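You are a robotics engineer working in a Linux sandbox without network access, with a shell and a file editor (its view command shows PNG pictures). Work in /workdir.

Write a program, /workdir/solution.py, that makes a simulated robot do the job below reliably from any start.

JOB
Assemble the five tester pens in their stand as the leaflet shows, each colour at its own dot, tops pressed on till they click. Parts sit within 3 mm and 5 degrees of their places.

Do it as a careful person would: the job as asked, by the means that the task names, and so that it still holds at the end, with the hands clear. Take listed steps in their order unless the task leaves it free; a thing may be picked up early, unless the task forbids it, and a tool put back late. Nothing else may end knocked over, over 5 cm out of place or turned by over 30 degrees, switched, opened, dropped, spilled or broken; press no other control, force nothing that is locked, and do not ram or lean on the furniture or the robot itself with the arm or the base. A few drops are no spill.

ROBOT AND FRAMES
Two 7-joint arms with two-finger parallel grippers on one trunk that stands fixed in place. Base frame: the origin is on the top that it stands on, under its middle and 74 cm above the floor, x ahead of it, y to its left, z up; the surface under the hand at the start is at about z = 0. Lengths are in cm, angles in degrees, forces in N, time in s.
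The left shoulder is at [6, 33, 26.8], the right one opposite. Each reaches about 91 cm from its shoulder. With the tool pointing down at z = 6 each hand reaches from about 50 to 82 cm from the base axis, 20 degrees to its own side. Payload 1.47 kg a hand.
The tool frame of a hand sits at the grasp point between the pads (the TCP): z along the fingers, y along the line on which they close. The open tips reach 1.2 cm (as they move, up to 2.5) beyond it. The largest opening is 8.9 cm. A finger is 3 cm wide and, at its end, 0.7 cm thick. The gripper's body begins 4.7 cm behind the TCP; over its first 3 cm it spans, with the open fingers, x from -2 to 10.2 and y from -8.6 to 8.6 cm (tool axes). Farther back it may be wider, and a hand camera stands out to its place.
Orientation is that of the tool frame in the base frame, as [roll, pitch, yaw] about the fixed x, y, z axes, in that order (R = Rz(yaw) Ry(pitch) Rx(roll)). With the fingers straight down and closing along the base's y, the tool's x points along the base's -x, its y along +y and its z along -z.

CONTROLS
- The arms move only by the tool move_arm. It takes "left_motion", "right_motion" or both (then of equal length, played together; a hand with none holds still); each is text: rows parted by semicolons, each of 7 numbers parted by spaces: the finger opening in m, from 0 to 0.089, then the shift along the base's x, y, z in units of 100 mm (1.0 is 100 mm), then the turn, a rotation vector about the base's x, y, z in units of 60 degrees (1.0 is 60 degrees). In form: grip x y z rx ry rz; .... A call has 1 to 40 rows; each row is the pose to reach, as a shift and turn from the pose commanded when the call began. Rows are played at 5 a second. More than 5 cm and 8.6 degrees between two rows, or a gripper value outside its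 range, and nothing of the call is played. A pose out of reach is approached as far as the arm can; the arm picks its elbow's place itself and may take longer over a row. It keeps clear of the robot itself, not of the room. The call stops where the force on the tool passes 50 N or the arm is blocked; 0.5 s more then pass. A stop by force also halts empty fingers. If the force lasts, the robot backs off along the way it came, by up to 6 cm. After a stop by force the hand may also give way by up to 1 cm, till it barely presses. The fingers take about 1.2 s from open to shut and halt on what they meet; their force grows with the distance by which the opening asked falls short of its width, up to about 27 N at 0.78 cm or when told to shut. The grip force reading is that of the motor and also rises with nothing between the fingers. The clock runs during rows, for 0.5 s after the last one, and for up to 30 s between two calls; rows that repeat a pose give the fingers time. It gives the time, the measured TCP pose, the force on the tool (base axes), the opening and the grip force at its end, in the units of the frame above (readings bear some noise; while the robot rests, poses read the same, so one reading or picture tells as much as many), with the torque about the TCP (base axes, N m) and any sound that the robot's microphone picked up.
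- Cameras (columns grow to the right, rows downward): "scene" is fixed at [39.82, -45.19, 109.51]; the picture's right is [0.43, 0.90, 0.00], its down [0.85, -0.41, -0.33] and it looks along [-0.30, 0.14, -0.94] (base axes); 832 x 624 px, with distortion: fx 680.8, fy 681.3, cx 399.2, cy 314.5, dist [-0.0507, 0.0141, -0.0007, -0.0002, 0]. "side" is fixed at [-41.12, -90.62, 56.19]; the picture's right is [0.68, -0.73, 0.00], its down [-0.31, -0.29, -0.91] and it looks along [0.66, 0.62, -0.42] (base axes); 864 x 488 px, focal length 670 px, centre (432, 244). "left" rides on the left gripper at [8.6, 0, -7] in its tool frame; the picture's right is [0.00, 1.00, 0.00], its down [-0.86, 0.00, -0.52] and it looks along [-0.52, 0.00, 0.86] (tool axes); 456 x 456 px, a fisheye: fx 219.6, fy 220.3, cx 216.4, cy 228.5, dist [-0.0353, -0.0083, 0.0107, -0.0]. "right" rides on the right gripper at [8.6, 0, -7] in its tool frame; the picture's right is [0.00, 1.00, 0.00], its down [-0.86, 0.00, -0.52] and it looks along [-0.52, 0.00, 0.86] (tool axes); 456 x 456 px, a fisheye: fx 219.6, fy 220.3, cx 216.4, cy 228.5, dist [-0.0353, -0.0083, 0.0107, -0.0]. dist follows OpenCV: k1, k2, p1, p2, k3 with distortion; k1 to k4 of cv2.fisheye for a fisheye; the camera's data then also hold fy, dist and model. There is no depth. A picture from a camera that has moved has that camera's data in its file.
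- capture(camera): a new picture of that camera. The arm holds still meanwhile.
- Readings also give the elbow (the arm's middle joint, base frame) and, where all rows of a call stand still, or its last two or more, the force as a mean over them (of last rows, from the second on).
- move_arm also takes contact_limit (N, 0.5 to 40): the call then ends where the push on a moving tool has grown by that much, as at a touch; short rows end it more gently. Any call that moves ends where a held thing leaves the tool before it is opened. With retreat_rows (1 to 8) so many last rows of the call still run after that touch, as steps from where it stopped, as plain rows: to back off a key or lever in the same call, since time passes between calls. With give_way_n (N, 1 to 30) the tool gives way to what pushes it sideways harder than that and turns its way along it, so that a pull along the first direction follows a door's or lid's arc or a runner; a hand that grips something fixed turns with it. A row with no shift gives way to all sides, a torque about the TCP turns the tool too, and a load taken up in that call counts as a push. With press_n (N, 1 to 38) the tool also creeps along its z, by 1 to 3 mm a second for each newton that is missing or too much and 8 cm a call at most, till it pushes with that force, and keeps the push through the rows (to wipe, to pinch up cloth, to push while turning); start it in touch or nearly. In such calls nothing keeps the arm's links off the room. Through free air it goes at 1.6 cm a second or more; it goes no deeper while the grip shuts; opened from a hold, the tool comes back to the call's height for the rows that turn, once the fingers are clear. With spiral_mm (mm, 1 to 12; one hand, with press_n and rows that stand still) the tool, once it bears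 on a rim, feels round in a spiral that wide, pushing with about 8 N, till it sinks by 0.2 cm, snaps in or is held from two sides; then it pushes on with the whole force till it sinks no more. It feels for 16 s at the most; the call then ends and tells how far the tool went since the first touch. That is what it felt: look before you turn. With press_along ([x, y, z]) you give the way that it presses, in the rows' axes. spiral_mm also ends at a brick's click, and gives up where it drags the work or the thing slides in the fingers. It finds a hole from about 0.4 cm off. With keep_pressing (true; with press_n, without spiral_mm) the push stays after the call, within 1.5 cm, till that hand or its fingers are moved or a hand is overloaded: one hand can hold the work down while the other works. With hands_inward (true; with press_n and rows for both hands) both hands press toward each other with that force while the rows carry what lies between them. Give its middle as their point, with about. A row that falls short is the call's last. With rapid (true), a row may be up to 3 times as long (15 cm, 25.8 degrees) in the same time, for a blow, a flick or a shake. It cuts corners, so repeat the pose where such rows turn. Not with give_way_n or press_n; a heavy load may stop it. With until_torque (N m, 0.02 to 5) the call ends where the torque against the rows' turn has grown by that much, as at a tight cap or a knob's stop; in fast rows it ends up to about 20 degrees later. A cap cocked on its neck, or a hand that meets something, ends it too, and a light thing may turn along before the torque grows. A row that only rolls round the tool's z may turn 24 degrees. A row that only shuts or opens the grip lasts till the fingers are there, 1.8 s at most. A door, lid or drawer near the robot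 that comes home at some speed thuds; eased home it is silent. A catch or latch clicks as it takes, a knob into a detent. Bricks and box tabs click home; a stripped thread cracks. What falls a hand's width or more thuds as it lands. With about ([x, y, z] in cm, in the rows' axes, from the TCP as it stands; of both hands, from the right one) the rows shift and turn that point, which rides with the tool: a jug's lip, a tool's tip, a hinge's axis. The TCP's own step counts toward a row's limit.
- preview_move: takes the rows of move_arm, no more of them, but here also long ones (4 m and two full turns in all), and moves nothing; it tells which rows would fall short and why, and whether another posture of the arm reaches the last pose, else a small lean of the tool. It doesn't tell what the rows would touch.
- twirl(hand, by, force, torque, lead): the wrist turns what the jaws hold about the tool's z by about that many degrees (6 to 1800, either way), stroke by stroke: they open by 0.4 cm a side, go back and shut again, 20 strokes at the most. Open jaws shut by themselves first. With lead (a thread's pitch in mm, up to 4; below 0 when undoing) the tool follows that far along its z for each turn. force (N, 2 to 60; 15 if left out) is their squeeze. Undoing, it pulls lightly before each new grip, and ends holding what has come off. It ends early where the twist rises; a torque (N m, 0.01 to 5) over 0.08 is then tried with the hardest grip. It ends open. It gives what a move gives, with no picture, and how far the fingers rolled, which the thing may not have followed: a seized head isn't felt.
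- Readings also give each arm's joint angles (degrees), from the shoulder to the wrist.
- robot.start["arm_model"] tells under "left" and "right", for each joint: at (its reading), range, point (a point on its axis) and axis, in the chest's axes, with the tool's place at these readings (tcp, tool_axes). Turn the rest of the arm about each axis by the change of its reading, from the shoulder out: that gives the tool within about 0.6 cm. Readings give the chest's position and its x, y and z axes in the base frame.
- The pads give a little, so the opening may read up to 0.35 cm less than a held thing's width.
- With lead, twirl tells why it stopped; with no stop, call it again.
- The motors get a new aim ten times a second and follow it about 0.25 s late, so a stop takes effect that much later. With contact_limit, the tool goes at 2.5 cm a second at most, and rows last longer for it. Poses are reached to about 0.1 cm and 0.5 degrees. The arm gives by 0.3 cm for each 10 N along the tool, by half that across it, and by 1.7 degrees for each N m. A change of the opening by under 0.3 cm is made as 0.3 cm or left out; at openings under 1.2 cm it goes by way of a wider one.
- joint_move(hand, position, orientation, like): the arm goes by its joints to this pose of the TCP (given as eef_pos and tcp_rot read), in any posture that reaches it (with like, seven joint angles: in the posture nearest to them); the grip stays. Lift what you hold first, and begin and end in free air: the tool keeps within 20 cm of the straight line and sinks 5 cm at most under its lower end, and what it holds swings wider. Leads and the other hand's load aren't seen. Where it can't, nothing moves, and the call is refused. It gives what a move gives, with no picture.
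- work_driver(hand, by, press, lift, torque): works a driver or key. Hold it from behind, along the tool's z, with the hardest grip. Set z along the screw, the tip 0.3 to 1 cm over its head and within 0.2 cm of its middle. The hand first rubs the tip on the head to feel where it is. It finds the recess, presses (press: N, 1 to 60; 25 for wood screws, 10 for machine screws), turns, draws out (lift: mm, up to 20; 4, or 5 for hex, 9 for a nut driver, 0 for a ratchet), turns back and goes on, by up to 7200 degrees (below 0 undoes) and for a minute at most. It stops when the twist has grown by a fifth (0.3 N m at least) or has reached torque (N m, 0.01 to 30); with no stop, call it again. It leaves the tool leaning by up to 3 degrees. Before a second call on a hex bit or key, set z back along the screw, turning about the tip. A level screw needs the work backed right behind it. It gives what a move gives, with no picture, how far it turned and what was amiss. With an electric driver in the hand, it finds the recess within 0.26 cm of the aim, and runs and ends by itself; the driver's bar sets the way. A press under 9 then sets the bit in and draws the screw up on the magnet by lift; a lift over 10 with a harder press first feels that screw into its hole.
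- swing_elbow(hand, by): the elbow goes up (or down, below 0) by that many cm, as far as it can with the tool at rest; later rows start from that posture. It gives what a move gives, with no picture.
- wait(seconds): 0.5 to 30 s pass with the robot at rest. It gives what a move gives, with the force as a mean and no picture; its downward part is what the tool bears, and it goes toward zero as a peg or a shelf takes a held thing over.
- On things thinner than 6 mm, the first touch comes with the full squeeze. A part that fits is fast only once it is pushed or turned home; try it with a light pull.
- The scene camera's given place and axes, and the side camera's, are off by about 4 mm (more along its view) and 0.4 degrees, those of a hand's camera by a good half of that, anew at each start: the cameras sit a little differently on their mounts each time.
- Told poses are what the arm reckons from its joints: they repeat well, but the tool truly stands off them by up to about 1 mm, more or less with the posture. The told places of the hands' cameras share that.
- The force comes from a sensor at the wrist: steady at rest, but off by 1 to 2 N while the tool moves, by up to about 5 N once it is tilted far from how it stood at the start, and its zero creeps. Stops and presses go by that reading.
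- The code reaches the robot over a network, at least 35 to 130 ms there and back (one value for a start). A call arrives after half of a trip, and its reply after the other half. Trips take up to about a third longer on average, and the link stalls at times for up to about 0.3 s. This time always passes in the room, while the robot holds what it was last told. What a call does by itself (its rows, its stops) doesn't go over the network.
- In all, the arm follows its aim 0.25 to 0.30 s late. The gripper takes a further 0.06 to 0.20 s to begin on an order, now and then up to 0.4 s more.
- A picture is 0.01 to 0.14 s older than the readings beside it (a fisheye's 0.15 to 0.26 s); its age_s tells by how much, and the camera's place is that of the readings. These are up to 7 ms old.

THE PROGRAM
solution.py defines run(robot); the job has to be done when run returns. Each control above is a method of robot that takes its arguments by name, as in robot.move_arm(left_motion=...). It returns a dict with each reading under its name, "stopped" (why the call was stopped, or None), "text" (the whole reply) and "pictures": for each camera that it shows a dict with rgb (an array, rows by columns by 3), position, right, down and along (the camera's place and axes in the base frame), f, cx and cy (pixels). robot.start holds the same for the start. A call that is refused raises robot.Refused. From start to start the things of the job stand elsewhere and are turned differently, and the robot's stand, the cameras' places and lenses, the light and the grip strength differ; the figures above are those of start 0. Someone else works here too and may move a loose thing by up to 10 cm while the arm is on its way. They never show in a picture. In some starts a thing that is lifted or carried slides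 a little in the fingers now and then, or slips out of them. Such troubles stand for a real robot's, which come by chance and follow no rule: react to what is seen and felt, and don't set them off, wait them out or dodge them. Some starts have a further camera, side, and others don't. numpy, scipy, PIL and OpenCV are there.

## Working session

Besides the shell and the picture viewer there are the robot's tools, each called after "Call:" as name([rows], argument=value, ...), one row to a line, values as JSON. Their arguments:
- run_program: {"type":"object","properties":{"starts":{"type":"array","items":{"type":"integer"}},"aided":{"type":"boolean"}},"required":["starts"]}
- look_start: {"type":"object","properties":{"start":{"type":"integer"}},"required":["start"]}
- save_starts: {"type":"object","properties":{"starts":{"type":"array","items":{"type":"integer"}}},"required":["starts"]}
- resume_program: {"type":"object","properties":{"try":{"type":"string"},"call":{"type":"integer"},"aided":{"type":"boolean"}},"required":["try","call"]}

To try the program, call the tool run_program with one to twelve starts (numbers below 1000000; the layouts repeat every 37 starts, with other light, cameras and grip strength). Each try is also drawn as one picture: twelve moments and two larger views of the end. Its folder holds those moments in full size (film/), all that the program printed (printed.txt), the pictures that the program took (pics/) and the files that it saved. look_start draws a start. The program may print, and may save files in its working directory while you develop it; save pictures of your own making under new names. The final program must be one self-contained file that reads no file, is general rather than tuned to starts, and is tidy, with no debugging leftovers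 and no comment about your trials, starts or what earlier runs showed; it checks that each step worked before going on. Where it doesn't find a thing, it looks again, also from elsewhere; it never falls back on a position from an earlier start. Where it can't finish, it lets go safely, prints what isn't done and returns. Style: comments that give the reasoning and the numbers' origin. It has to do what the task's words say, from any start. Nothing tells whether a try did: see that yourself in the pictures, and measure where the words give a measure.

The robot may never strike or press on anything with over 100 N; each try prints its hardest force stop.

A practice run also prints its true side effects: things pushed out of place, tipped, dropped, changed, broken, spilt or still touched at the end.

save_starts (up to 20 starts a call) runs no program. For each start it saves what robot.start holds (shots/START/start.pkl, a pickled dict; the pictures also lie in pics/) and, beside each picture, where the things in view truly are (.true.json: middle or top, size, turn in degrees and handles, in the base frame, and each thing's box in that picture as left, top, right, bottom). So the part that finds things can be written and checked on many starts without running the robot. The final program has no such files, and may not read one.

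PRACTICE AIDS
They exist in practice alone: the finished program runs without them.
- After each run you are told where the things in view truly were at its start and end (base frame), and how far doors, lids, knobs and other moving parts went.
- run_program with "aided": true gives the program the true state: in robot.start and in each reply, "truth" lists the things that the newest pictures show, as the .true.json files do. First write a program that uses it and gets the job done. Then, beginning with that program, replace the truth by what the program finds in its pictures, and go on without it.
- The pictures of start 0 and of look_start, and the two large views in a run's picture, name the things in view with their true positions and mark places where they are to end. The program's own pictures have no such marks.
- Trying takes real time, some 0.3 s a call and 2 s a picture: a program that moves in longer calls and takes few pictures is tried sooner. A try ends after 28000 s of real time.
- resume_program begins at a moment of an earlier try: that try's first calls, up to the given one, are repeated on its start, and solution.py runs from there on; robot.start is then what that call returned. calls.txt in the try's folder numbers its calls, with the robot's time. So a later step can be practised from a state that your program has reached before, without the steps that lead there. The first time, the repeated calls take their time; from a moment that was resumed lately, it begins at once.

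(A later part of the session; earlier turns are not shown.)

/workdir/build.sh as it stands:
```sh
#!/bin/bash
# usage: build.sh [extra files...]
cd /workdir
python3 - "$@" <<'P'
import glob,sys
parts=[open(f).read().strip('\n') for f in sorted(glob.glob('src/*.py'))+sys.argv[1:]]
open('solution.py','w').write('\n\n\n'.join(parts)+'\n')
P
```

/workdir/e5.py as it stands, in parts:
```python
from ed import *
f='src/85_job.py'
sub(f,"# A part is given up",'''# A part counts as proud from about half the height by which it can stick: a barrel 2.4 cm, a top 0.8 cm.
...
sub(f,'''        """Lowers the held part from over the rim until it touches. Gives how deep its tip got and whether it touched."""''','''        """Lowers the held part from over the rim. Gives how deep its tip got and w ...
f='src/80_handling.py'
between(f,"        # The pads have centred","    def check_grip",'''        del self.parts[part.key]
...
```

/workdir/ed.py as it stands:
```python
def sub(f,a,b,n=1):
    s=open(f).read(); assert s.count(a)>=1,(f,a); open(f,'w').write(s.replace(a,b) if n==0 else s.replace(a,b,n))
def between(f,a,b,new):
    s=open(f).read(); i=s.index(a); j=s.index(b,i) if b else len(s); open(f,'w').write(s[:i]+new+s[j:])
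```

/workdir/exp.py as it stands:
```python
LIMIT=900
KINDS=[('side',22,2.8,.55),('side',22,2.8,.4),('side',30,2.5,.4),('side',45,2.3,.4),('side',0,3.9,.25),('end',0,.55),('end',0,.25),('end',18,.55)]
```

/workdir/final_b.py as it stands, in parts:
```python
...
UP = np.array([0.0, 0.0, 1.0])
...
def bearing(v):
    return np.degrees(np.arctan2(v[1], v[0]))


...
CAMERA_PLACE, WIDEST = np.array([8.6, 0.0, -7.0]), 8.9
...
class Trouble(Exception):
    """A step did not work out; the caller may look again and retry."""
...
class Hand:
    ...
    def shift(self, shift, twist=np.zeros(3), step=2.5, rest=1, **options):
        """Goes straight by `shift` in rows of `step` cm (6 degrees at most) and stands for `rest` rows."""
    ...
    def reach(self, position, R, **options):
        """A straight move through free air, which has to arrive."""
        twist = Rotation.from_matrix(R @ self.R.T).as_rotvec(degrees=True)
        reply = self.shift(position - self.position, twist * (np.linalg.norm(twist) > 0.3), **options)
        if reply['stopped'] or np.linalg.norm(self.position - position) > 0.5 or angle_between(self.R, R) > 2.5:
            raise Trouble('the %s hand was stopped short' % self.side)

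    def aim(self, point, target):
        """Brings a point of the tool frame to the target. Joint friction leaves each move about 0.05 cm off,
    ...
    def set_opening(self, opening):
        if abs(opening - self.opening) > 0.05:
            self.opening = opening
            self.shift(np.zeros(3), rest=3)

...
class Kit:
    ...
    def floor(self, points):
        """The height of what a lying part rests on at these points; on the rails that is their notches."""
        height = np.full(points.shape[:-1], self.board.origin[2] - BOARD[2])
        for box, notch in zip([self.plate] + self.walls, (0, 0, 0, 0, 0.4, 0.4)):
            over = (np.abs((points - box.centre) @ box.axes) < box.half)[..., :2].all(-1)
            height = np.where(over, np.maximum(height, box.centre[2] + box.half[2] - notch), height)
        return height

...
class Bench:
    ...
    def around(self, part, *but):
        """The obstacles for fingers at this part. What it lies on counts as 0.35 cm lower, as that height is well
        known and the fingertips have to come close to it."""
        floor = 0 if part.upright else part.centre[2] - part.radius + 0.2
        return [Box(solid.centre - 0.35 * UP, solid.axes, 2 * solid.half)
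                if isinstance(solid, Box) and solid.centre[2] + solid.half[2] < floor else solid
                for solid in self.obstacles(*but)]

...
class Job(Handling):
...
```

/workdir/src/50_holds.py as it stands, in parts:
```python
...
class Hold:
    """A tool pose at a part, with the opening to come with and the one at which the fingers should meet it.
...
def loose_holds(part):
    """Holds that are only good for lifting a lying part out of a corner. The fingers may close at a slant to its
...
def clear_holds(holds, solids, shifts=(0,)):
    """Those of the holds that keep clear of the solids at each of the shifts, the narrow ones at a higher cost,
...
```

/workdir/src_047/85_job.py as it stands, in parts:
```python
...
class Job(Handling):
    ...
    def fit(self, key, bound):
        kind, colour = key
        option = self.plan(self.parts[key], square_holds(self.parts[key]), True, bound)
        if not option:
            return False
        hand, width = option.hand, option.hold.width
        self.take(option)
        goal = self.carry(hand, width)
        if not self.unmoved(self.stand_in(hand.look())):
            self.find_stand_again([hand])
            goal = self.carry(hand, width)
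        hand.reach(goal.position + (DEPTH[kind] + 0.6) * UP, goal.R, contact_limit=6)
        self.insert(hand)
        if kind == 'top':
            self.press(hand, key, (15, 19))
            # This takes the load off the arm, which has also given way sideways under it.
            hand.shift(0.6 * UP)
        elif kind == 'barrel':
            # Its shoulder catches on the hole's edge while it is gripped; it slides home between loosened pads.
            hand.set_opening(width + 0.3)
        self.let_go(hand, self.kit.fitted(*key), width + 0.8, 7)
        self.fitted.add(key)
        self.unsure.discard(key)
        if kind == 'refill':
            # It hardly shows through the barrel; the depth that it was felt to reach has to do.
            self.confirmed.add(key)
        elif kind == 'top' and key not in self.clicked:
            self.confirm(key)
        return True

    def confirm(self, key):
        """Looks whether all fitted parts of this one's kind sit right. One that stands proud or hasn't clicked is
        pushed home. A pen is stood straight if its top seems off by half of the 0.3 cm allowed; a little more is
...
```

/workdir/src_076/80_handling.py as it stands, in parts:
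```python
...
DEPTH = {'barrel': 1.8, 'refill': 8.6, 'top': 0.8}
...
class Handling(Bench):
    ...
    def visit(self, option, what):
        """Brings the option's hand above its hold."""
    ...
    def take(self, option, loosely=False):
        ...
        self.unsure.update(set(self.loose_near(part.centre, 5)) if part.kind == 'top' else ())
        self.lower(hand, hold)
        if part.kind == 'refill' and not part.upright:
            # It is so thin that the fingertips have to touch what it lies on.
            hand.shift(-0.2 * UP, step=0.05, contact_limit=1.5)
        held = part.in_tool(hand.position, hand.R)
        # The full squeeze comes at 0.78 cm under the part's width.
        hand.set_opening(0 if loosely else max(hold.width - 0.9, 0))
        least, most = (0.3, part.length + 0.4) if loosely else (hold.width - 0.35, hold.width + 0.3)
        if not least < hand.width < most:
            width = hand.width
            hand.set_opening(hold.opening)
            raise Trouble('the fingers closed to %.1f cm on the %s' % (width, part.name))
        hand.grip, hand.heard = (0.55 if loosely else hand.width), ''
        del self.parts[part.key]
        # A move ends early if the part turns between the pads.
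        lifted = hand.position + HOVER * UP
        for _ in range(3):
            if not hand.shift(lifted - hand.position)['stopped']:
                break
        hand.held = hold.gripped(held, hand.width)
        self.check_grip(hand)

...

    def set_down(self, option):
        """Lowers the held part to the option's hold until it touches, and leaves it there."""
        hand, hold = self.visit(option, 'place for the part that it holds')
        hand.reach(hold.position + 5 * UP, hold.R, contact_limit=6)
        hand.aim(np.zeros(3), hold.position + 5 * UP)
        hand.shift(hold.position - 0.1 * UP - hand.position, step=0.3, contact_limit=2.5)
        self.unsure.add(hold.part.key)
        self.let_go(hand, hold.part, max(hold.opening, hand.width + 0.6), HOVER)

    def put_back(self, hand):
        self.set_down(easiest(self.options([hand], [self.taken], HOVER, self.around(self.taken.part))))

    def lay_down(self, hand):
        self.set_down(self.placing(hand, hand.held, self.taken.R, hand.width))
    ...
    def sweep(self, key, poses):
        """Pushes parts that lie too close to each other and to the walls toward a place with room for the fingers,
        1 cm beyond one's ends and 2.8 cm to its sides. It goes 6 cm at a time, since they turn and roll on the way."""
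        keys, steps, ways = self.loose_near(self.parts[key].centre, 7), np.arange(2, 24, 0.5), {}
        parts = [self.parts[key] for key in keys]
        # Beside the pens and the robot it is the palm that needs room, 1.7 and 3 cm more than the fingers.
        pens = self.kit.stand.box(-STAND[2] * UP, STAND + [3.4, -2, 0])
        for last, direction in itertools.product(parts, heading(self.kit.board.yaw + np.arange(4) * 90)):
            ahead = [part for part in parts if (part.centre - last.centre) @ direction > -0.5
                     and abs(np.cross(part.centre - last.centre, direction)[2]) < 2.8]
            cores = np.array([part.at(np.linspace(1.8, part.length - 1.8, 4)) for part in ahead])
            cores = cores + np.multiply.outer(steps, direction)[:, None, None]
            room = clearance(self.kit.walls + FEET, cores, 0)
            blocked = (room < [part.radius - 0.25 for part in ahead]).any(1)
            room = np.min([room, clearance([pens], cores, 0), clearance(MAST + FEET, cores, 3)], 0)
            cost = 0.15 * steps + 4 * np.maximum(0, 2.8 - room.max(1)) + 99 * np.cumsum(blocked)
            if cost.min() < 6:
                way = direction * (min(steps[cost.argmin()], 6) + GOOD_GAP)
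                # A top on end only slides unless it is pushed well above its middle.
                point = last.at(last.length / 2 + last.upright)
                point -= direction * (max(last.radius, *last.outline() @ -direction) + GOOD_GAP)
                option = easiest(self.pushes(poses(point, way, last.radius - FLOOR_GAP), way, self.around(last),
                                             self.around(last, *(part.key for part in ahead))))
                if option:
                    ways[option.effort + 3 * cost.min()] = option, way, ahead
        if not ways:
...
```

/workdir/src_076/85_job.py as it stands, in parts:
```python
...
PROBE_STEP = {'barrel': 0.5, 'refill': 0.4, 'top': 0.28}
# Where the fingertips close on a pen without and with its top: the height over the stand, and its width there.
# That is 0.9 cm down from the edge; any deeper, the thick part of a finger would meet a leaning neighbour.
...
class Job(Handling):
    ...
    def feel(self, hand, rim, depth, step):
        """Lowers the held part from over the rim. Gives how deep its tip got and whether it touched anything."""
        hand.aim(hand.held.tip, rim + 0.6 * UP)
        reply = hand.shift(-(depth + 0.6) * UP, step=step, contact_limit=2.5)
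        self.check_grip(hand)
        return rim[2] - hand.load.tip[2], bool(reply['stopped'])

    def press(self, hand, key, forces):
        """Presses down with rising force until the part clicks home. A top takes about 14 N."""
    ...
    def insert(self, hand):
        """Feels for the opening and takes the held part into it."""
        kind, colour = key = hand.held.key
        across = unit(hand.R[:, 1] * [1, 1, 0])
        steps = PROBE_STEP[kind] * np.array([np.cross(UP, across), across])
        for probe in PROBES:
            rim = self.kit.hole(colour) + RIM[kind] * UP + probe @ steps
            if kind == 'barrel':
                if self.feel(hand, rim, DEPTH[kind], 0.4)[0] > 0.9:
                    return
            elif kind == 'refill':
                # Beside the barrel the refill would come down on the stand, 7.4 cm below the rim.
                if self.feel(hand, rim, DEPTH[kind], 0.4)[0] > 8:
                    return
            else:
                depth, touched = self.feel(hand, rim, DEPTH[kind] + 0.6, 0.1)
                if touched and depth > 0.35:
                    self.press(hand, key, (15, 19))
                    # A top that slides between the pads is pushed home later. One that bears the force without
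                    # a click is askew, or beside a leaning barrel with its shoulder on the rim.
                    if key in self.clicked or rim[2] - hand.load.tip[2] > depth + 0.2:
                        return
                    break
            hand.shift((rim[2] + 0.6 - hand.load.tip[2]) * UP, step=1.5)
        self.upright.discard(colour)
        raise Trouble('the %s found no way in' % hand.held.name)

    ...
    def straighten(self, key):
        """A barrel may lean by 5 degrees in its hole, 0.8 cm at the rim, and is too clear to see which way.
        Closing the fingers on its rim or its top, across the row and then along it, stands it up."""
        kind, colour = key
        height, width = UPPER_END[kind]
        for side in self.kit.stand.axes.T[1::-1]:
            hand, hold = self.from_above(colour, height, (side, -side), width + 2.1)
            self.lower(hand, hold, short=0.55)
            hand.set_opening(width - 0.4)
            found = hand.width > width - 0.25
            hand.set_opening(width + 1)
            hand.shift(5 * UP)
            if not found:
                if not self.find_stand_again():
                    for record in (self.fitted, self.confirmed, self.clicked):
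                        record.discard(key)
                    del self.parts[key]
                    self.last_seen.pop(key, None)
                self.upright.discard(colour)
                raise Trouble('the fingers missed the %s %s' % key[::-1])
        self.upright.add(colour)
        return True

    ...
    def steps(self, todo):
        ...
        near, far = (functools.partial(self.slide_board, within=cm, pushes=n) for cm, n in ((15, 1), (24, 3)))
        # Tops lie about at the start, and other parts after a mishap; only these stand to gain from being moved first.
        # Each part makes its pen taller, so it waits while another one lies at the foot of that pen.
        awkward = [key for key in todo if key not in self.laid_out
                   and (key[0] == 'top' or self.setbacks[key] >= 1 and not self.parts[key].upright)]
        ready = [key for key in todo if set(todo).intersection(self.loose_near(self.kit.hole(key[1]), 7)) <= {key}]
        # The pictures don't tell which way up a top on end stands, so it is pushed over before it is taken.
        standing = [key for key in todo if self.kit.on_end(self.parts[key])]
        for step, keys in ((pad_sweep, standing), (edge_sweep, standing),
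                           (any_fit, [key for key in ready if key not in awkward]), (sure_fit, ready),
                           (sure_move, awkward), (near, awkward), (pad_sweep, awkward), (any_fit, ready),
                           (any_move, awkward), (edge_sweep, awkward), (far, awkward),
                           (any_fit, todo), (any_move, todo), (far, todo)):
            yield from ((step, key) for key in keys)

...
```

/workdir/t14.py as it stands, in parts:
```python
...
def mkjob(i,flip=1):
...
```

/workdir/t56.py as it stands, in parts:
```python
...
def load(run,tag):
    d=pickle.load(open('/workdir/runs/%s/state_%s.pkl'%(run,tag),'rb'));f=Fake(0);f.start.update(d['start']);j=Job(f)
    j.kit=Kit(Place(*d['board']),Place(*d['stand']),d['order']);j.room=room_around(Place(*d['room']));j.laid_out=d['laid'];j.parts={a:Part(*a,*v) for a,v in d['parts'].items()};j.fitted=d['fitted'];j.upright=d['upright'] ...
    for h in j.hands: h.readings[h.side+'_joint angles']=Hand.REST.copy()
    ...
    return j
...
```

```bash
cd /workdir; python3 - <<'P'
from ed import *
f='src/80_handling.py'
between(f,"        least, most = (0.3, part.length + 0.4)","        hand.grip, hand.heard","""        width = hand.width
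        if loosely:
            # It should be held by its sides, by the ends of its thick piece, or by its full length.
            firm = 0.3 < width < 2.6 or -0.055 < width - part.length < 0.4
        else:
            firm = -0.35 < width - hold.width < 0.3
        if not firm:
            hand.set_opening(hold.opening)
            raise Trouble('the fingers closed to %.1f cm on the %s' % (width, part.name))
""")
sub(f,"hand.grip, hand.heard = (0.55 if loosely else hand.width), ''","hand.grip, hand.heard = (0.55 if loosely else width), ''")
between(f,"    def set_down(self, option):","        self.unsure.add(hold.part.key)",'''    def set_down(self, option):
        """Lowers the held part to the option's hold until it touches, and leaves it there. One that goes back into
        a slot may have turned between the pads, so the slot is felt for along them."""
        hand, hold = self.visit(option, 'place for the part that it holds')
        hand.reach(hold.position + 5 * UP, hold.R, contact_limit=6)
        sunk = self.kit.floor(hold.part.tip) - hold.part.tip[2] if hold.part.upright else 0
        for aside in (0, 0.4, -0.4, 0.8, -0.8, 1.2, -1.2, 0):
            above = hold.position + 5 * UP + aside * np.cross(UP, hold.R[:, 1])
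            hand.aim(np.zeros(3), above)
            hand.shift(-5.1 * UP, step=0.3, contact_limit=2.5)
            if sunk < 0.5 or hand.position[2] - hold.position[2] < sunk - 0.5:
                break
''')
f='src/85_job.py'
between(f,"                # Beside the barrel the refill","            else:\n                depth, touched","""                depth = self.feel(hand, rim, DEPTH[kind], 0.4)[0]
                if depth > 8:
                    return
                # Beside the barrel it comes down on the stand, 7.4 cm below the rim. That may turn it between the
                # pads, so that its tip is no longer known, and it has to be taken anew.
                if depth > 2:
                    break
""")
sub(f,'''        Closing the fingers on its rim or its top, across the row and then along it, stands it up."""''','''        Closing the fingers on its rim or its top across the row and then along it stands it up. One that leans
        both ways may roll back round the hole's edge after the first closing, so that is done once more."""''')
sub(f,"self.kit.stand.axes.T[1::-1]:","self.kit.stand.axes.T[[1, 0, 1]]:")
P
sed -n '/def insert/,/def carry/p' src/85_job.py; cat inj.py | head -40
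```

```text
    def insert(self, hand):
        """Feels for the opening and takes the held part into it."""
        kind, colour = key = hand.held.key
        across = unit(hand.R[:, 1] * [1, 1, 0])
        steps = PROBE_STEP[kind] * np.array([np.cross(UP, across), across])
        for probe in PROBES:
            rim = self.kit.hole(colour) + RIM[kind] * UP + probe @ steps
            if kind == 'barrel':
                if self.feel(hand, rim, DEPTH[kind], 0.4)[0] > 0.9:
                    return
            elif kind == 'refill':
                depth = self.feel(hand, rim, DEPTH[kind], 0.4)[0]
                if depth > 8:
                    return
                # Beside the barrel it comes down on the stand, 7.4 cm below the rim. That may turn it between the
                # pads, so that its tip is no longer known, and it has to be taken anew.
                if depth > 2:
                    break
            else:
                depth, touched = self.feel(hand, rim, DEPTH[kind] + 0.6, 0.1)
                if touched and depth > 0.35:
                    self.press(hand, key, (15, 19))
                    # A top that slides between the pads is pushed home later. One that bears the force without
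                    # a click is askew, or beside a leaning barrel with its shoulder on the rim.
                    if key in self.clicked or rim[2] - hand.load.tip[2] > depth + 0.2:
                        return
                    break
            hand.shift((rim[2] + 0.6 - hand.load.tip[2]) * UP, step=1.5)
        self.upright.discard(colour)
        raise Trouble('the %s found no way in' % hand.held.name)

    def carry(self, hand, width):
RNG=np.random.default_rng();DROP={'barrel':RNG.integers(1,6),'refill':RNG.integers(1,6)};LEGS=[None]
def inj_take(j,r,o,**k):
    kind=o.hold.part.kind
    if kind in DROP:
        DROP[kind]-=1
        if DROP[kind]==0: LEGS[0]=1
def inj_step(h,q):
    if LEGS[0] and h.held:
        OLD(h,h.q+RNG.uniform(.1,.9)*(q-h.q));drop(h)
OLD=Hand.joint_step
def drop(h):
    LEGS[0]=None;o=h.opening;print('#%d DROP'%SPY.n,h.held.name,h.load.centre);h.set_opening(h.width+.8);h.set_opening(o);raise Trouble('dropped')
def inj_ins(j,h):
    if LEGS[0]: drop(h)
def found(j,r,k):
    t=SPY.truth.get('%s %s'%k[::-1]);print('  found',*k,j.parts[k].centre,j.parts[k].axis,t and (t['centre'],t['tilt']))
wrap(Job,'take',inj_take);wrap(Hand,'joint_step',before=inj_step);wrap(Job,'insert',before=inj_ins);wrap(Job,'search',found)
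wrap(Job,'take',before=lambda j,o,**k:o.hold.part.kind!='top' and j.setbacks[o.hold.part.key]>=1 and print('#%d take'%SPY.n,o.hold.part.name,o.hand.side[0],np.array(o.hold.style),k,off(o.hold.part)))
_p=Job.pending
Job.pending=lambda j:[k for k in _p(j) if k[0]!='top']
```

```bash
cd /workdir; python3 - <<'P'
from ed import *
f='src/85_job.py'
between(f,"            if kind == 'barrel':\n                if self.feel","        self.upright.discard(colour)\n        raise Trouble('the %s found no way in'","""            if kind == 'top':
                depth, touched = self.feel(hand, rim, DEPTH[kind] + 0.6, 0.1)
                astray = touched and depth > 0.35
                if astray:
                    self.press(hand, key, (15, 19))
                    # A top that slides between the pads is pushed home later. One that bears the force without
                    # a click is askew, or beside a leaning barrel with its shoulder on the rim.
                    if key in self.clicked or rim[2] - hand.load.tip[2] > depth + 0.2:
                        return
            else:
                depth = self.feel(hand, rim, DEPTH[kind], 0.4)[0]
                if depth > ENTERED[kind]:
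                    return
                # A refill that slid down beside the barrel may have turned between the pads, and is taken anew.
                astray = depth > 2
            hand.shift((rim[2] + 0.6 - hand.load.tip[2]) * UP, step=1.5)
            if astray:
                break
""")
sub(f,"# Where the fingertips close on a pen","""# The depth past the rim that shows a part to be inside: a barrel's narrow point is 1 cm long, and beside its barrel
# a refill would come down on the stand at 7.4 cm.
ENTERED = {'barrel': 0.9, 'refill': 8}
# Where the fingertips close on a pen""")
P
sed -n '/def insert/,/def carry/p' src/85_job.py; sleep 200; cat o0.txt o1.txt | sort -n | cut -c1-220
```

```text
    def insert(self, hand):
        """Feels for the opening and takes the held part into it."""
        kind, colour = key = hand.held.key
        across = unit(hand.R[:, 1] * [1, 1, 0])
        steps = PROBE_STEP[kind] * np.array([np.cross(UP, across), across])
        for probe in PROBES:
            rim = self.kit.hole(colour) + RIM[kind] * UP + probe @ steps
            if kind == 'top':
                depth, touched = self.feel(hand, rim, DEPTH[kind] + 0.6, 0.1)
                astray = touched and depth > 0.35
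                if astray:
                    self.press(hand, key, (15, 19))
                    # A top that slides between the pads is pushed home later. One that bears the force without
                    # a click is askew, or beside a leaning barrel with its shoulder on the rim.
                    if key in self.clicked or rim[2] - hand.load.tip[2] > depth + 0.2:
                        return
            else:
                depth = self.feel(hand, rim, DEPTH[kind], 0.4)[0]
                if depth > ENTERED[kind]:
                    return
                # A refill that slid down beside the barrel may have turned between the pads, and is taken anew.
                astray = depth > 2
            hand.shift((rim[2] + 0.6 - hand.load.tip[2]) * UP, step=1.5)
            if astray:
                break
        self.upright.discard(colour)
        raise Trouble('the %s found no way in' % hand.held.name)

    def carry(self, hand, width):
0 [SLIDE gre r 5,0 c3.9] [sweep blu r 0,-6 c4.4] blu:L2.0/3>3 [sweep bla r 0,-6 c5.2] [sweep bla r 0,-6 c4.9] bla:Le5.8/8>4 ora:L6.9/11>2 gre:Le<10.0/15>5 [sweep red r 2,0 c2.0] [sweep red r -0,2 c9.1] STUCK red 30s
1 blu:L0.6/2>3 [sweep red r -0,-4 c3.0] red:S0.5/4  12s
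2 blu:L<4.7/8>4 red:Le<5.2/9>6 [SLIDE bla r 0,5 c1.8] [sweep bla l 0,6 c2.0] bla:L<4.8/7>4  14s
3 gre:L<4.1/7>3 red:L5.4/7>3 bla:L2.7/4>2 [sweep blu r -0,-5 c2.8] blu:S0.3/3  19s
4 red:S<0.8/7 gre:L4.1/6>4 blu:Le<6.2/9>3  12s
5 gre:L<2.9/6>5 red:Le6.4/8>2 bla:L2.4/5>3 [SLIDE ora r 5,0 c3.2] [sweep ora l 0,-6 c3.2] [sweep ora r 0,-6 c3.6] blu:L0.9/2>3 [sweep ora r 0,-5 c3.3] ora:L0.3/1>3  41s
6 red:L<2.2/5>2 blu:L4.3/6>3 bla:L5.6/7>3  19s
7 [SLIDE ora l 5,0 c4.6] [sweep ora l 0,-6 c7.9] [sweep ora r 0,-6 c8.8] [sweep ora r 0,-5 c6.1] ora:S<0.7/6 [sweep red r 0,-4 c5.3] red:L0.3/2>5 [sweep blu r 0,-4 c4.7] blu:L0.3/2>5  37s
8 red:L0.3/3>5 bla:L<3.9/8>8 [SLIDE ora l 5,0 c3.6] ora:L<5.3/9>6  17s
9 ora:L1.8/6>5 red:L0.3/3>5 [SLIDE blu r 0,-5 c1.6] [sweep blu r -0,-6 c4.4] blu:Le6.3/8>5  25s
10 red:L<1.4/5>5 blu:L<1.1/4>5  12s
11 red:S2.0/9 blu:L0.7/2>3 bla:L2.2/6>1  14s
12 [SLIDE ora l 5,0 c1.9] ora:L<4.5/8>4 bla:L3.7/7>4 [sweep red r 0,-5 c2.4] red:L3.7/5>3 blu:L0.9/3>4  23s
13 red:L<1.9/5>2 blu:L<4.3/6>2 ora:L<3.2/6>2 bla:L4.8/6>4  31s
14 bla:L1.7/3>3 [sweep red l -0,-6 c3.0] red:S<0.3/3 [sweep blu l -0,-5 c3.1] blu:S<0.3/3  11s
15 gre:L<2.4/7>4 [sweep red r -2,0 c2.1] [sweep red r -2,0 c2.1] [sweep red r 2,0 c2.1] [sweep red r -2,0 c2.1] [sweep red r 2,0 c2.1] [sweep red r -2,0 c2.1] [sweep red r 2,0 c2.1] [sweep red r -2,0 c2.1] [sweep red r 2
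16 red:L<2.7/7>5 [SLIDE blu l 5,0 c1.5] blu:Le<5.6/9>5  13s
17 red:S0.3/4 [SLIDE gre r 5,0 c3.9] [sweep ora r 0,-6 c4.3] [sweep ora r 0,-5 c3.0] ora:L4.2/6>2 blu:S1.3/8 [sweep gre l 0,-6 c6.6] [sweep gre r 0,-6 c7.6] [sweep gre r 0,-6 c4.6] [sweep gre r 0,-5 c3.8] gre:S0.6/7  15s
18 red:L4.2/6>2 [sweep blu r -0,-6 c6.0] [sweep blu r -0,-5 c4.3] blu:S0.6/6 [sweep bla r -0,-6 c2.5] bla:L4.3/7>3  15s
19 red:L3.5/6>5 [SLIDE bla l 5,0 c4.7] blu:Le6.1/9>4 [sweep bla r 0,-6 c6.9] [sweep bla r 0,-5 c4.5] bla:S<0.5/6  12s
20 [sweep red r -0,-6 c2.8] red:L0.6/2>2 blu:Le5.5/7>5  16s
22 red:Le4.3/7>4 bla:Le<6.1/8>3 [sweep blu r -0,-6 c3.1] blu:S2.2/5  14s
24 [sweep red l -0,-3 c3.2] red:L<0.5/3>5 blu:L<2.7/6>4 [sweep bla l -0,-6 c2.5] [sweep bla l -0,-6 c3.4] bla:L<1.4/4>3  23s
26 red:S0.8/3 ora:L5.1/8>3  6s
```

```bash
cd /workdir; pkill -f t14.py; python3 - <<'P'
from ed import *
f='src/50_holds.py'
between(f,'    """Holds that are only good for lifting','    yaw, lean, middle =','''    """Holds that are only good for lifting a lying part out of a corner. The fingers may close at a slant to its
    axis: it then turns between the pads until they meet its sides. From 60 degrees on a top may jam across its
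    corners, and from 70 it is held from end to end. It can spring out of such holds, so they are the last choice."""
''')
between(f,"    cost = (np.abs(lean) / 40 + np.where(slant < 60","def pad_pushes","""    cost = (np.abs(lean) / 40 + np.interp(slant, (0, 55, 75, 90), (0, 1.2, 6, 4)) + 3 * np.maximum(0, 0.9 - margin)
            + 8 * np.maximum(0, 0.42 - bite) + 4 * (margin < 0.3))
    return [Hold(part, position[k], R[k], high[k] - low[k] + 0.7, width[k], cost[k], (yaw[k] // 30, lean[k]))
            for k in np.nonzero((margin > -0.2) & (high - low + 0.7 < WIDEST))[0]]


""")
P
cat > t131.py <<'P'
from t14 import *
for i,cols in ((15,('red','blue','black')),(0,('red',))):
    job=mkjob(i)
    print(i,job.kit.board.origin,{k[1]:(np.round((p.centre-job.kit.board.origin),1),round(bearing(p.axis))) for k,p in job.parts.items() if k[0]=='top' and not p.upright})
    for c in cols:
        p=job.parts['top',c]
        if p.upright: continue
        H=clear_holds(loose_holds(p),job.around(p,p.key))
        print(c,len(H),[(round(h.cost,1),round(np.degrees(np.arcsin(abs(h.R[:,1]@p.axis)))),h.style[1]) for h in H[:200:25]])
P
OMP_NUM_THREADS=1 python3 t131.py
```

```text
15 [ 26.8 -19.5   0.9] {'black': (array([ -0.7, -27.1,   0.6]), 66), 'blue': (array([ -1. , -31.6,   0.6]), 50), 'red': (array([  3.7, -39.5,  -0.2]), 157), 'green': (array([ -4.8, -13.7,   0.6]), 142)}
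red 273 [(np.float64(6.8), 67, np.float64(0.1)), (np.float64(9.2), 72, np.float64(-0.1)), (np.float64(10.6), 62, np.float64(-0.1)), (np.float64(11.1), 62, np.float64(-0.1)), (np.float64(11.7), 62, np.float64(-0.1)), (np.float64(12.4), 72, np.float64(-0.1)), (np.float64(12.9), 72, np.float64(-25.0)), (np.float64(13.3), 77, np.float64(-18.0))]
blue 2 [(np.float64(12.0), 45, np.float64(10.0))]
black 49 [(np.float64(6.6), 61, np.float64(10.0)), (np.float64(12.9), 61, np.float64(-32.0))]
0 [ 21.8 -14.5   0.9] {'black': (array([  1.1, -24.4,   0.6]), 107), 'blue': (array([  1.2, -33.4,   0.6]), 74), 'red': (array([  4.3, -39.9,  -0.2]), -22), 'green': (array([ -3.4, -12.2,   0.6]), -177), 'orange': (array([ -0.8, -14.1,   0.6]), -110)}
red 618 [(np.float64(5.2), 68, np.float64(0.1)), (np.float64(6.1), 68, np.float64(-10.0)), (np.float64(6.8), 73, np.float64(0.1)), (np.float64(7.4), 78, np.float64(-0.1)), (np.float64(7.8), 78, np.float64(10.0)), (np.float64(8.2), 83, np.float64(0.1)), (np.float64(8.7), 83, np.float64(0.1)), (np.float64(9.4), 83, np.float64(18.0))]
```

```bash
cd /workdir; python3 - <<'P'
from ed import *
f='src/80_handling.py'
sub(f,"np.arange(2, 24, 0.5), {}","np.r_[0, 2:24:0.5], {}")
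sub(f,"blocked = (room < [part.radius - 0.25 for part in ahead]).any(1)","blocked = (room < [part.radius - 0.25 for part in ahead]).any(1) & (steps > 0)")
sub(f,"""            if cost.min() < 6:
""","""            # One that lies by itself may be best left where it is.
            cost[0] += 99 * (len(parts) > 1 or last.upright)
            if cost.min() < 6 and cost.argmin() > 0:
""")
f='src/85_job.py'
sub(f,"""        for step, keys in ((pad_sweep, standing), (edge_sweep, standing),
                           (any_fit, [key for key in ready if key not in awkward]), (sure_fit, ready),
                           (sure_move, awkward), (near, awkward), (pad_sweep, awkward), (any_fit, ready),
                           (any_move, awkward), (edge_sweep, awkward), (far, awkward),
""","""        # Pushing is safer than a weak hold, but six pushes bring a part out of any corner if they help at all.
        fresh = [key for key in awkward if self.setbacks[key] < 1.5]
        for step, keys in ((pad_sweep, standing), (edge_sweep, standing),
                           (any_fit, [key for key in ready if key not in awkward]), (sure_fit, ready),
                           (sure_move, awkward), (near, awkward), (pad_sweep, fresh), (any_fit, ready),
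                           (any_move, awkward), (pad_sweep, awkward), (edge_sweep, awkward), (far, awkward),
""")
P
export OMP_NUM_THREADS=1; (python3 t14.py 0 > o0.txt 2>&1 &) ; python3 t14.py 1 > o1.txt 2>&1; sleep 20; cat o0.txt o1.txt | sort -n | cut -c1-250
```

```text
0 red:L5.2/7>3 [SLIDE gre r 5,0 c3.0] [sweep blu r 0,-6 c4.4] blu:S1.5/5 [sweep bla l 0,-6 c4.9] [sweep bla r 0,-6 c4.9] bla:Le4.3/7>4 ora:L6.6/11>2 gre:Le<9.6/14>5  30s
1 blu:L0.6/2>3 [sweep red r -0,-4 c3.0] red:S0.5/4  12s
2 red:Le<5.2/9>5 blu:L<4.7/8>4 [SLIDE bla r 0,5 c1.8] [sweep bla l 0,6 c2.0] bla:L<4.8/7>4  14s
3 gre:L<4.1/7>3 red:L4.2/6>3 blu:L4.9/8>4 bla:L2.7/4>2  24s
4 red:S<0.8/7 gre:L4.1/6>4 blu:Le<5.9/8>3  14s
5 gre:L<2.7/6>5 red:Le5.8/7>2 bla:L2.4/5>2 [SLIDE ora r 5,0 c3.2] [sweep ora l 0,-6 c3.2] [sweep ora r 0,-6 c3.6] blu:L1.0/2>3 [sweep ora r 0,-5 c3.0] ora:L0.3/1>3  40s
6 red:L<2.2/5>2 blu:L5.1/7>2 bla:L4.7/6>4  19s
7 [SLIDE ora l 5,0 c4.6] [sweep ora l 0,-6 c7.9] [sweep ora r 0,-6 c8.8] [sweep ora r 0,-5 c6.1] ora:S<0.7/6 [sweep red l 0,-4 c4.3] red:L0.3/2>5 [sweep blu r 0,-4 c4.6] blu:L0.3/2>5  39s
8 red:L0.3/3>5 bla:L<3.9/8>8 [SLIDE ora l 5,0 c3.6] [sweep ora l -0,6 c2.5] ora:L<3.9/7>8  22s
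9 ora:L1.8/6>5 red:L0.3/3>5 [SLIDE blu r 0,-5 c1.6] [sweep blu r -0,-6 c4.3] blu:Le6.3/8>5  25s
10 red:L<1.4/5>5 blu:L<1.0/4>5  12s
11 red:S2.0/9 blu:L0.7/2>3 bla:L2.1/5>3  14s
12 bla:L<4.2/8>5 [SLIDE ora l 5,0 c1.9] ora:L<4.9/8>4 [sweep red r 0,-5 c2.4] red:L3.7/5>4 blu:L0.8/3>4  22s
13 red:L<1.9/5>3 blu:L<4.3/6>2 ora:L<3.6/6>2 bla:L4.8/6>2  31s
14 bla:L2.1/4>3 [sweep red l -0,-6 c3.0] red:S<0.3/3 [sweep blu l -0,-5 c3.0] blu:S<0.3/3  11s
15 gre:L<2.3/7>5 red:L6.8/8>3 bla:L6.6/9>1 blu:L3.9/6>4  18s
16 red:L<2.7/7>5 [SLIDE blu l 5,0 c1.5] blu:Le<5.5/9>5  13s
17 red:S0.3/4 [SLIDE gre r 5,0 c3.9] [sweep ora r 0,-6 c4.1] [sweep ora r 0,-5 c3.0] blu:S1.3/8 ora:L1.1/4>4 [sweep gre l 0,-6 c6.6] [sweep gre r 0,-6 c7.7] [sweep gre r 0,-6 c4.6] [sweep gre r 0,-5 c3.8] gre:S0.6/7  15s
18 red:L4.8/7>4 bla:L4.2/7>1 [sweep blu r -0,-6 c6.0] [sweep blu r -0,-5 c4.3] blu:L0.4/2>4  28s
19 red:L3.2/6>5 blu:Le5.2/8>4 [SLIDE bla l 5,0 c4.7] [sweep bla r 0,-6 c6.7] [sweep bla r 0,-5 c4.4] bla:S<0.5/6  13s
20 [sweep red r -0,-6 c2.8] red:L0.6/2>2 blu:L5.6/7>3  19s
21 red:S0.5/4 gre:L<0.5/4>11 [sweep blu l -0,-6 c2.5] blu:L1.2/4>4  21s
22 red:Le4.3/7>4 blu:L<5.8/8>2 bla:Le<5.9/8>2  20s
23 red:L<1.2/5>4 blu:L<5.9/9>4 bla:Le<5.2/8>5  11s
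24 [sweep red l -0,-3 c3.2] red:L<0.5/3>5 blu:L<2.6/6>4 [sweep bla l -0,-6 c2.6] [sweep bla l -0,-6 c3.4] bla:L<1.4/4>3  26s
25 ora:L2.8/6>3 red:L3.1/6>4 [sweep bla r -0,-6 c5.1] [sweep bla r -0,-5 c3.4] bla:L0.3/1>4  15s
26 red:S0.8/3 ora:L5.0/7>3  8s
27 red:S0.4/4 [sweep bla r -0,-6 c3.8] bla:Le6.9/8>3  9s
28 [SLIDE gre r 0,5 c1.8] [sweep gre l 0,6 c3.6] gre:L<0.8/4>32 [sweep red l -0,-6 c1.9] red:L<1.4/5>7 [sweep blu l -0,-5 c2.2] blu:L1.4/3>6 gre:L2.6/5>6  50s
29 ora:Le5.8/8>4 red:L<3.6/6>2 blu:Le<6.2/9>2 bla:L2.2/4>3  17s
30 red:L0.3/2>2 [SLIDE ora r 5,0 c3.1] [sweep ora r 0,-6 c4.0] [sweep ora r 0,-6 c4.0] [sweep ora r 0,-5 c3.3] ora:S0.6/3 [sweep blu r 0,-6 c3.7] blu:L2.0/3>2 bla:L6.7/9>3  29s
31 red:Le<4.5/8>7 blu:L<1.5/4>8  16s
32 [SLIDE red l 5,0 c1.5] [sweep red l 0,-6 c6.0] [sweep red l 0,-6 c7.3] red:L2.3/5>4 [sweep blu r 0,-6 c2.9] [sweep blu l 0,-5 c2.0] blu:L<1.8/4>4 bla:L<1.1/5>5  38s
33 red:S0.3/5 [SLIDE ora r 5,0 c2.5] [sweep ora r 0,-6 c4.3] [sweep ora r 0,-6 c3.5] [sweep ora r 0,-6 c2.8] ora:L0.3/1>3 gre:L4.3/9>3 [sweep blu r 0,-6 c2.4] [sweep blu r 0,-2 c1.9] bla:L1.4/3>3 blu:S0.6/5  31s
35 ora:Le<5.9/8>7 bla:L<1.2/4>5 red:Le<5.6/8>5  17s
```

```bash
cd /workdir; python3 - <<'P'
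from ed import *
sub('src/50_holds.py',"(0, 55, 75, 90), (0, 1.2, 6, 4))","(0, 55, 75, 90), (0, 1.2, 8, 7))")
P
cat > inj3.py <<'P'
SEEN=set();_feel=Job.feel;OFF=iter([(0.95,0,0),(0.7,0,0.7),(0.8,0,-0.75),(0.6,0,0.0),(-0.9,0,1.1)]);BACK=[0]
def feel(j,hand,rim,depth,step):
    k=hand.held.key
    if k[0]=='refill' and k not in SEEN:
        SEEN.add(k);o=next(OFF);rim=rim+[o[0],o[1],0];BACK[0]=o[2]
    r=_feel(j,hand,rim,depth,step);print('  feel',k,np.round(r[0],2),r[1]);return r
Job.feel=feel
_pb=Job.put_back
def put_back(j,hand):
    j.taken.position=j.taken.position+BACK[0]*np.cross(UP,j.taken.R[:,1]);n=SPY.n;_pb(j,hand)
    print('put back',j.taken.part.name,BACK[0],[l.split('F')[0].split('[')[1] for l in SPY.all if int(l.split()[0].strip('#'))>n and 'changed by' in l])
Job.put_back=put_back
_p=Job.pending
Job.pending=lambda j:[k for k in _p(j) if k[0]!='top']
P
./res.sh 078_start613 refill; cat inj3.py exp.py > exp2.py; ./build.sh dbg.py exp2.py; export OMP_NUM_THREADS=1; (python3 t14.py 0 0 2 4 5 9 16 19 22 23 27 29 31 35 > o0.txt 2>&1 &)
```

```text
193
```

Call:
resume_program(try="078_start613", call=193, aided=true)

```text
start 613: the program ran to its end; ended at 916 s after 363 calls; force stops 0; side effects: none; picture: runs/088_start613/film.png
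truly, at the start (base frame, cm): black pen barrel middle [21.9, 17.4, 2.7], turned -90.0 degrees; bare black refill middle [25.5, -26.4, 6.6], turned -90.0 degrees; blue pen barrel middle [21.9, 30.0, 2.7], turned -90.0 degrees; bare blue refill middle [25.5, -38.8, 6.6], turned -90.0 degrees; red pen barrel middle [21.9, 21.6, 2.7], turned -90.0 degrees; bare red refill middle [25.5, -30.4, 6.6], turned -90.0 degrees; green pen barrel middle [21.9, 13.2, 2.7], turned -90.0 degrees; bare green refill middle [25.5, -22.2, 6.6], turned -90.0 degrees; orange pen barrel middle [21.9, 25.8, 2.7], turned -90.0 degrees; bare orange refill middle [25.5, -34.7, 6.6], turned -90.0 degrees; black pen top middle [17.6, -30.5, 3.5], turned -90.0 degrees; blue pen top middle [22.2, -36.0, 1.5], turned -41.0 degrees; red pen top middle [18.6, -50.0, 0.6], turned -83.0 degrees; green pen top middle [14.2, -19.4, 1.5], turned -158.0 degrees; orange pen top middle [17.6, -26.3, 3.5], turned -90.0 degrees; tester pen leaflet middle [46.9, -1.3, 13.3], turned -85.0 degrees
truly, at the end (base frame, cm): black pen barrel middle [21.5, 3.9, 7.4], turned 125.0 degrees; bare black refill middle [21.6, 3.9, 6.9], turned 73.0 degrees; blue pen barrel middle [21.6, -0.3, 7.4], turned 157.0 degrees; bare blue refill middle [21.6, -0.3, 6.9], turned -11.0 degrees; red pen barrel middle [21.6, -4.5, 7.4], turned 119.0 degrees; bare red refill middle [21.6, -4.5, 6.9], turned -50.0 degrees; green pen barrel middle [21.5, -8.7, 7.4], turned 113.0 degrees; bare green refill middle [21.5, -8.7, 6.9], turned -11.0 degrees; orange pen barrel middle [21.5, -12.9, 7.4], turned 120.0 degrees; bare orange refill middle [21.6, -12.9, 6.9], turned 7.0 degrees; black pen top middle [17.6, -30.5, 3.5], turned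 -90.0 degrees; blue pen top middle [22.2, -36.0, 1.5], turned -41.0 degrees; red pen top middle [18.6, -50.0, 0.6], turned -83.0 degrees; green pen top middle [14.2, -19.4, 1.5], turned -158.0 degrees; orange pen top middle [17.6, -26.3, 3.5], turned -90.0 degrees
  feel ('refill', 'orange') 7.38 True
Setback: the orange refill found no way in
  #297 move r [22.11, -11.65, 25.23] F [-0.2, -0.2, -0.3] w 0.59 []
put back orange refill 0 ['26.13, -33.59, 12.63] ']
  feel ('refill', 'green') 0.0 True
  feel ('refill', 'green') 8.59 False
  #353 feel ('refill', 'green') 0.00* 8.59
  feel ('refill', 'red') 7.4 True
Setback: the red refill found no way in
  #371 move r [21.65, -3.45, 25.26] F [0.0, -0.5, -0.4] w 0.59 []
put back red refill -0.75 ['26.09, -28.6, 16.45] ', '25.89, -28.93, 15.33] ']
  feel ('refill', 'blue') 1.11 True
  feel ('refill', 'blue') 8.58 False
  #425 feel ('refill', 'blue') 1.11* 8.58
  feel ('refill', 'black') 7.41 True
Setback: the black refill found no way in
  #443 move r [19.64, 4.7, 25.2] F [-0.3, -0.6, -0.4] w 0.59 []
put back black refill 1.1 ['25.5, -26.35, 16.42] ', '25.36, -26.62, 16.42] ', '25.72, -25.96, 16.41] ', '25.25, -26.9, 16.39] ', '25.96, -25.6, 16.39] ', '25.0, -27.29, 16.42] ']
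  feel ('refill', 'orange') 8.64 False
  feel ('refill', 'red') 8.63 False
  feel ('refill', 'black') 8.61 False
END missing [('top', 'black'), ('top', 'blue'), ('top', 'red'), ('top', 'green'), ('top', 'orange')] n 556 cpu 20
```

```bash
cd /workdir; sleep 60; cat o0.txt | cut -c1-250; ./build.sh; awk 'length>120' solution.py; python3 -m pyflakes solution.py; md5sum solution.py
```

```text
0 red:L6.4/8>4 [SLIDE gre r 5,0 c3.5] [sweep blu r 0,-6 c4.4] blu:S1.5/5 [sweep bla l 0,-6 c4.9] [sweep bla r 0,-6 c4.9] [sweep bla r 0,-3 c3.7] bla:S2.6/7 ora:L6.0/11>2 gre:Le<12.0/17>6  29s
2 blu:L<4.7/8>4 [SLIDE red l 5,0 c1.6] bla:L<5.3/9>5 [sweep red l 0,-3 c3.9] red:S<0.3/6  13s
4 red:S<0.8/7 gre:L4.1/6>4 [sweep blu l -0,-6 c2.1] [sweep blu r -0,-5 c3.4] blu:S<0.3/3  10s
5 gre:L<2.9/6>5 red:Le7.5/9>2 bla:L2.4/5>2 [SLIDE ora r 5,0 c3.2] [sweep ora r -0,6 c3.8] [sweep ora l -0,3 c3.7] ora:L<0.4/4>3 [sweep blu r 0,-6 c4.8] blu:L0.9/2>3  45s
9 ora:L1.8/6>5 red:L0.3/3>5 [SLIDE blu r 0,-5 c1.6] [sweep blu r -0,-6 c4.4] [sweep blu r -0,-5 c3.3] blu:L0.2/2>5  30s
16 red:L<2.7/7>5 [SLIDE blu l 5,0 c1.5] [sweep blu l 0,-6 c4.0] blu:L<4.8/8>4  13s
19 red:L3.4/6>5 [SLIDE bla l 5,0 c4.7] [sweep blu r -3,-0 c8.2] blu:L1.1/2>5 [sweep bla r 0,-6 c6.9] [sweep bla r 0,-5 c4.4] bla:S<0.5/6  20s
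22 red:L6.6/9>3 [sweep blu r -0,-6 c3.1] blu:S2.2/5 [sweep bla l -0,-6 c2.3] [sweep bla r -0,-6 c3.5] bla:S<2.3/5  12s
23 red:L<1.2/5>4 [sweep blu l -0,-6 c2.4] blu:L<3.9/7>5 [sweep bla l -0,-6 c2.4] bla:L<2.0/5>5  18s
27 red:S0.4/4 [sweep bla r -0,-6 c3.7] [sweep bla r -0,-6 c3.1] bla:L0.3/2>4  11s
29 red:L<3.6/6>2 bla:L2.2/4>3 [sweep ora r 0,6 c4.2] ora:L0.3/2>3 [sweep blu l -0,-6 c3.0] blu:L<0.7/4>2  29s
31 blu:L<1.5/4>5 red:Le<7.4/11>7  22s
35 bla:L<1.2/4>6 [sweep ora l 0,6 c3.8] ora:S0.9/6 [sweep red l -0,-6 c3.2] red:L<0.6/3>6  23s
36 red:S1.
6c9bd315d2e83e055cbe8f84d6112e02  solution.py
python3.13: No module named pyflakes
```

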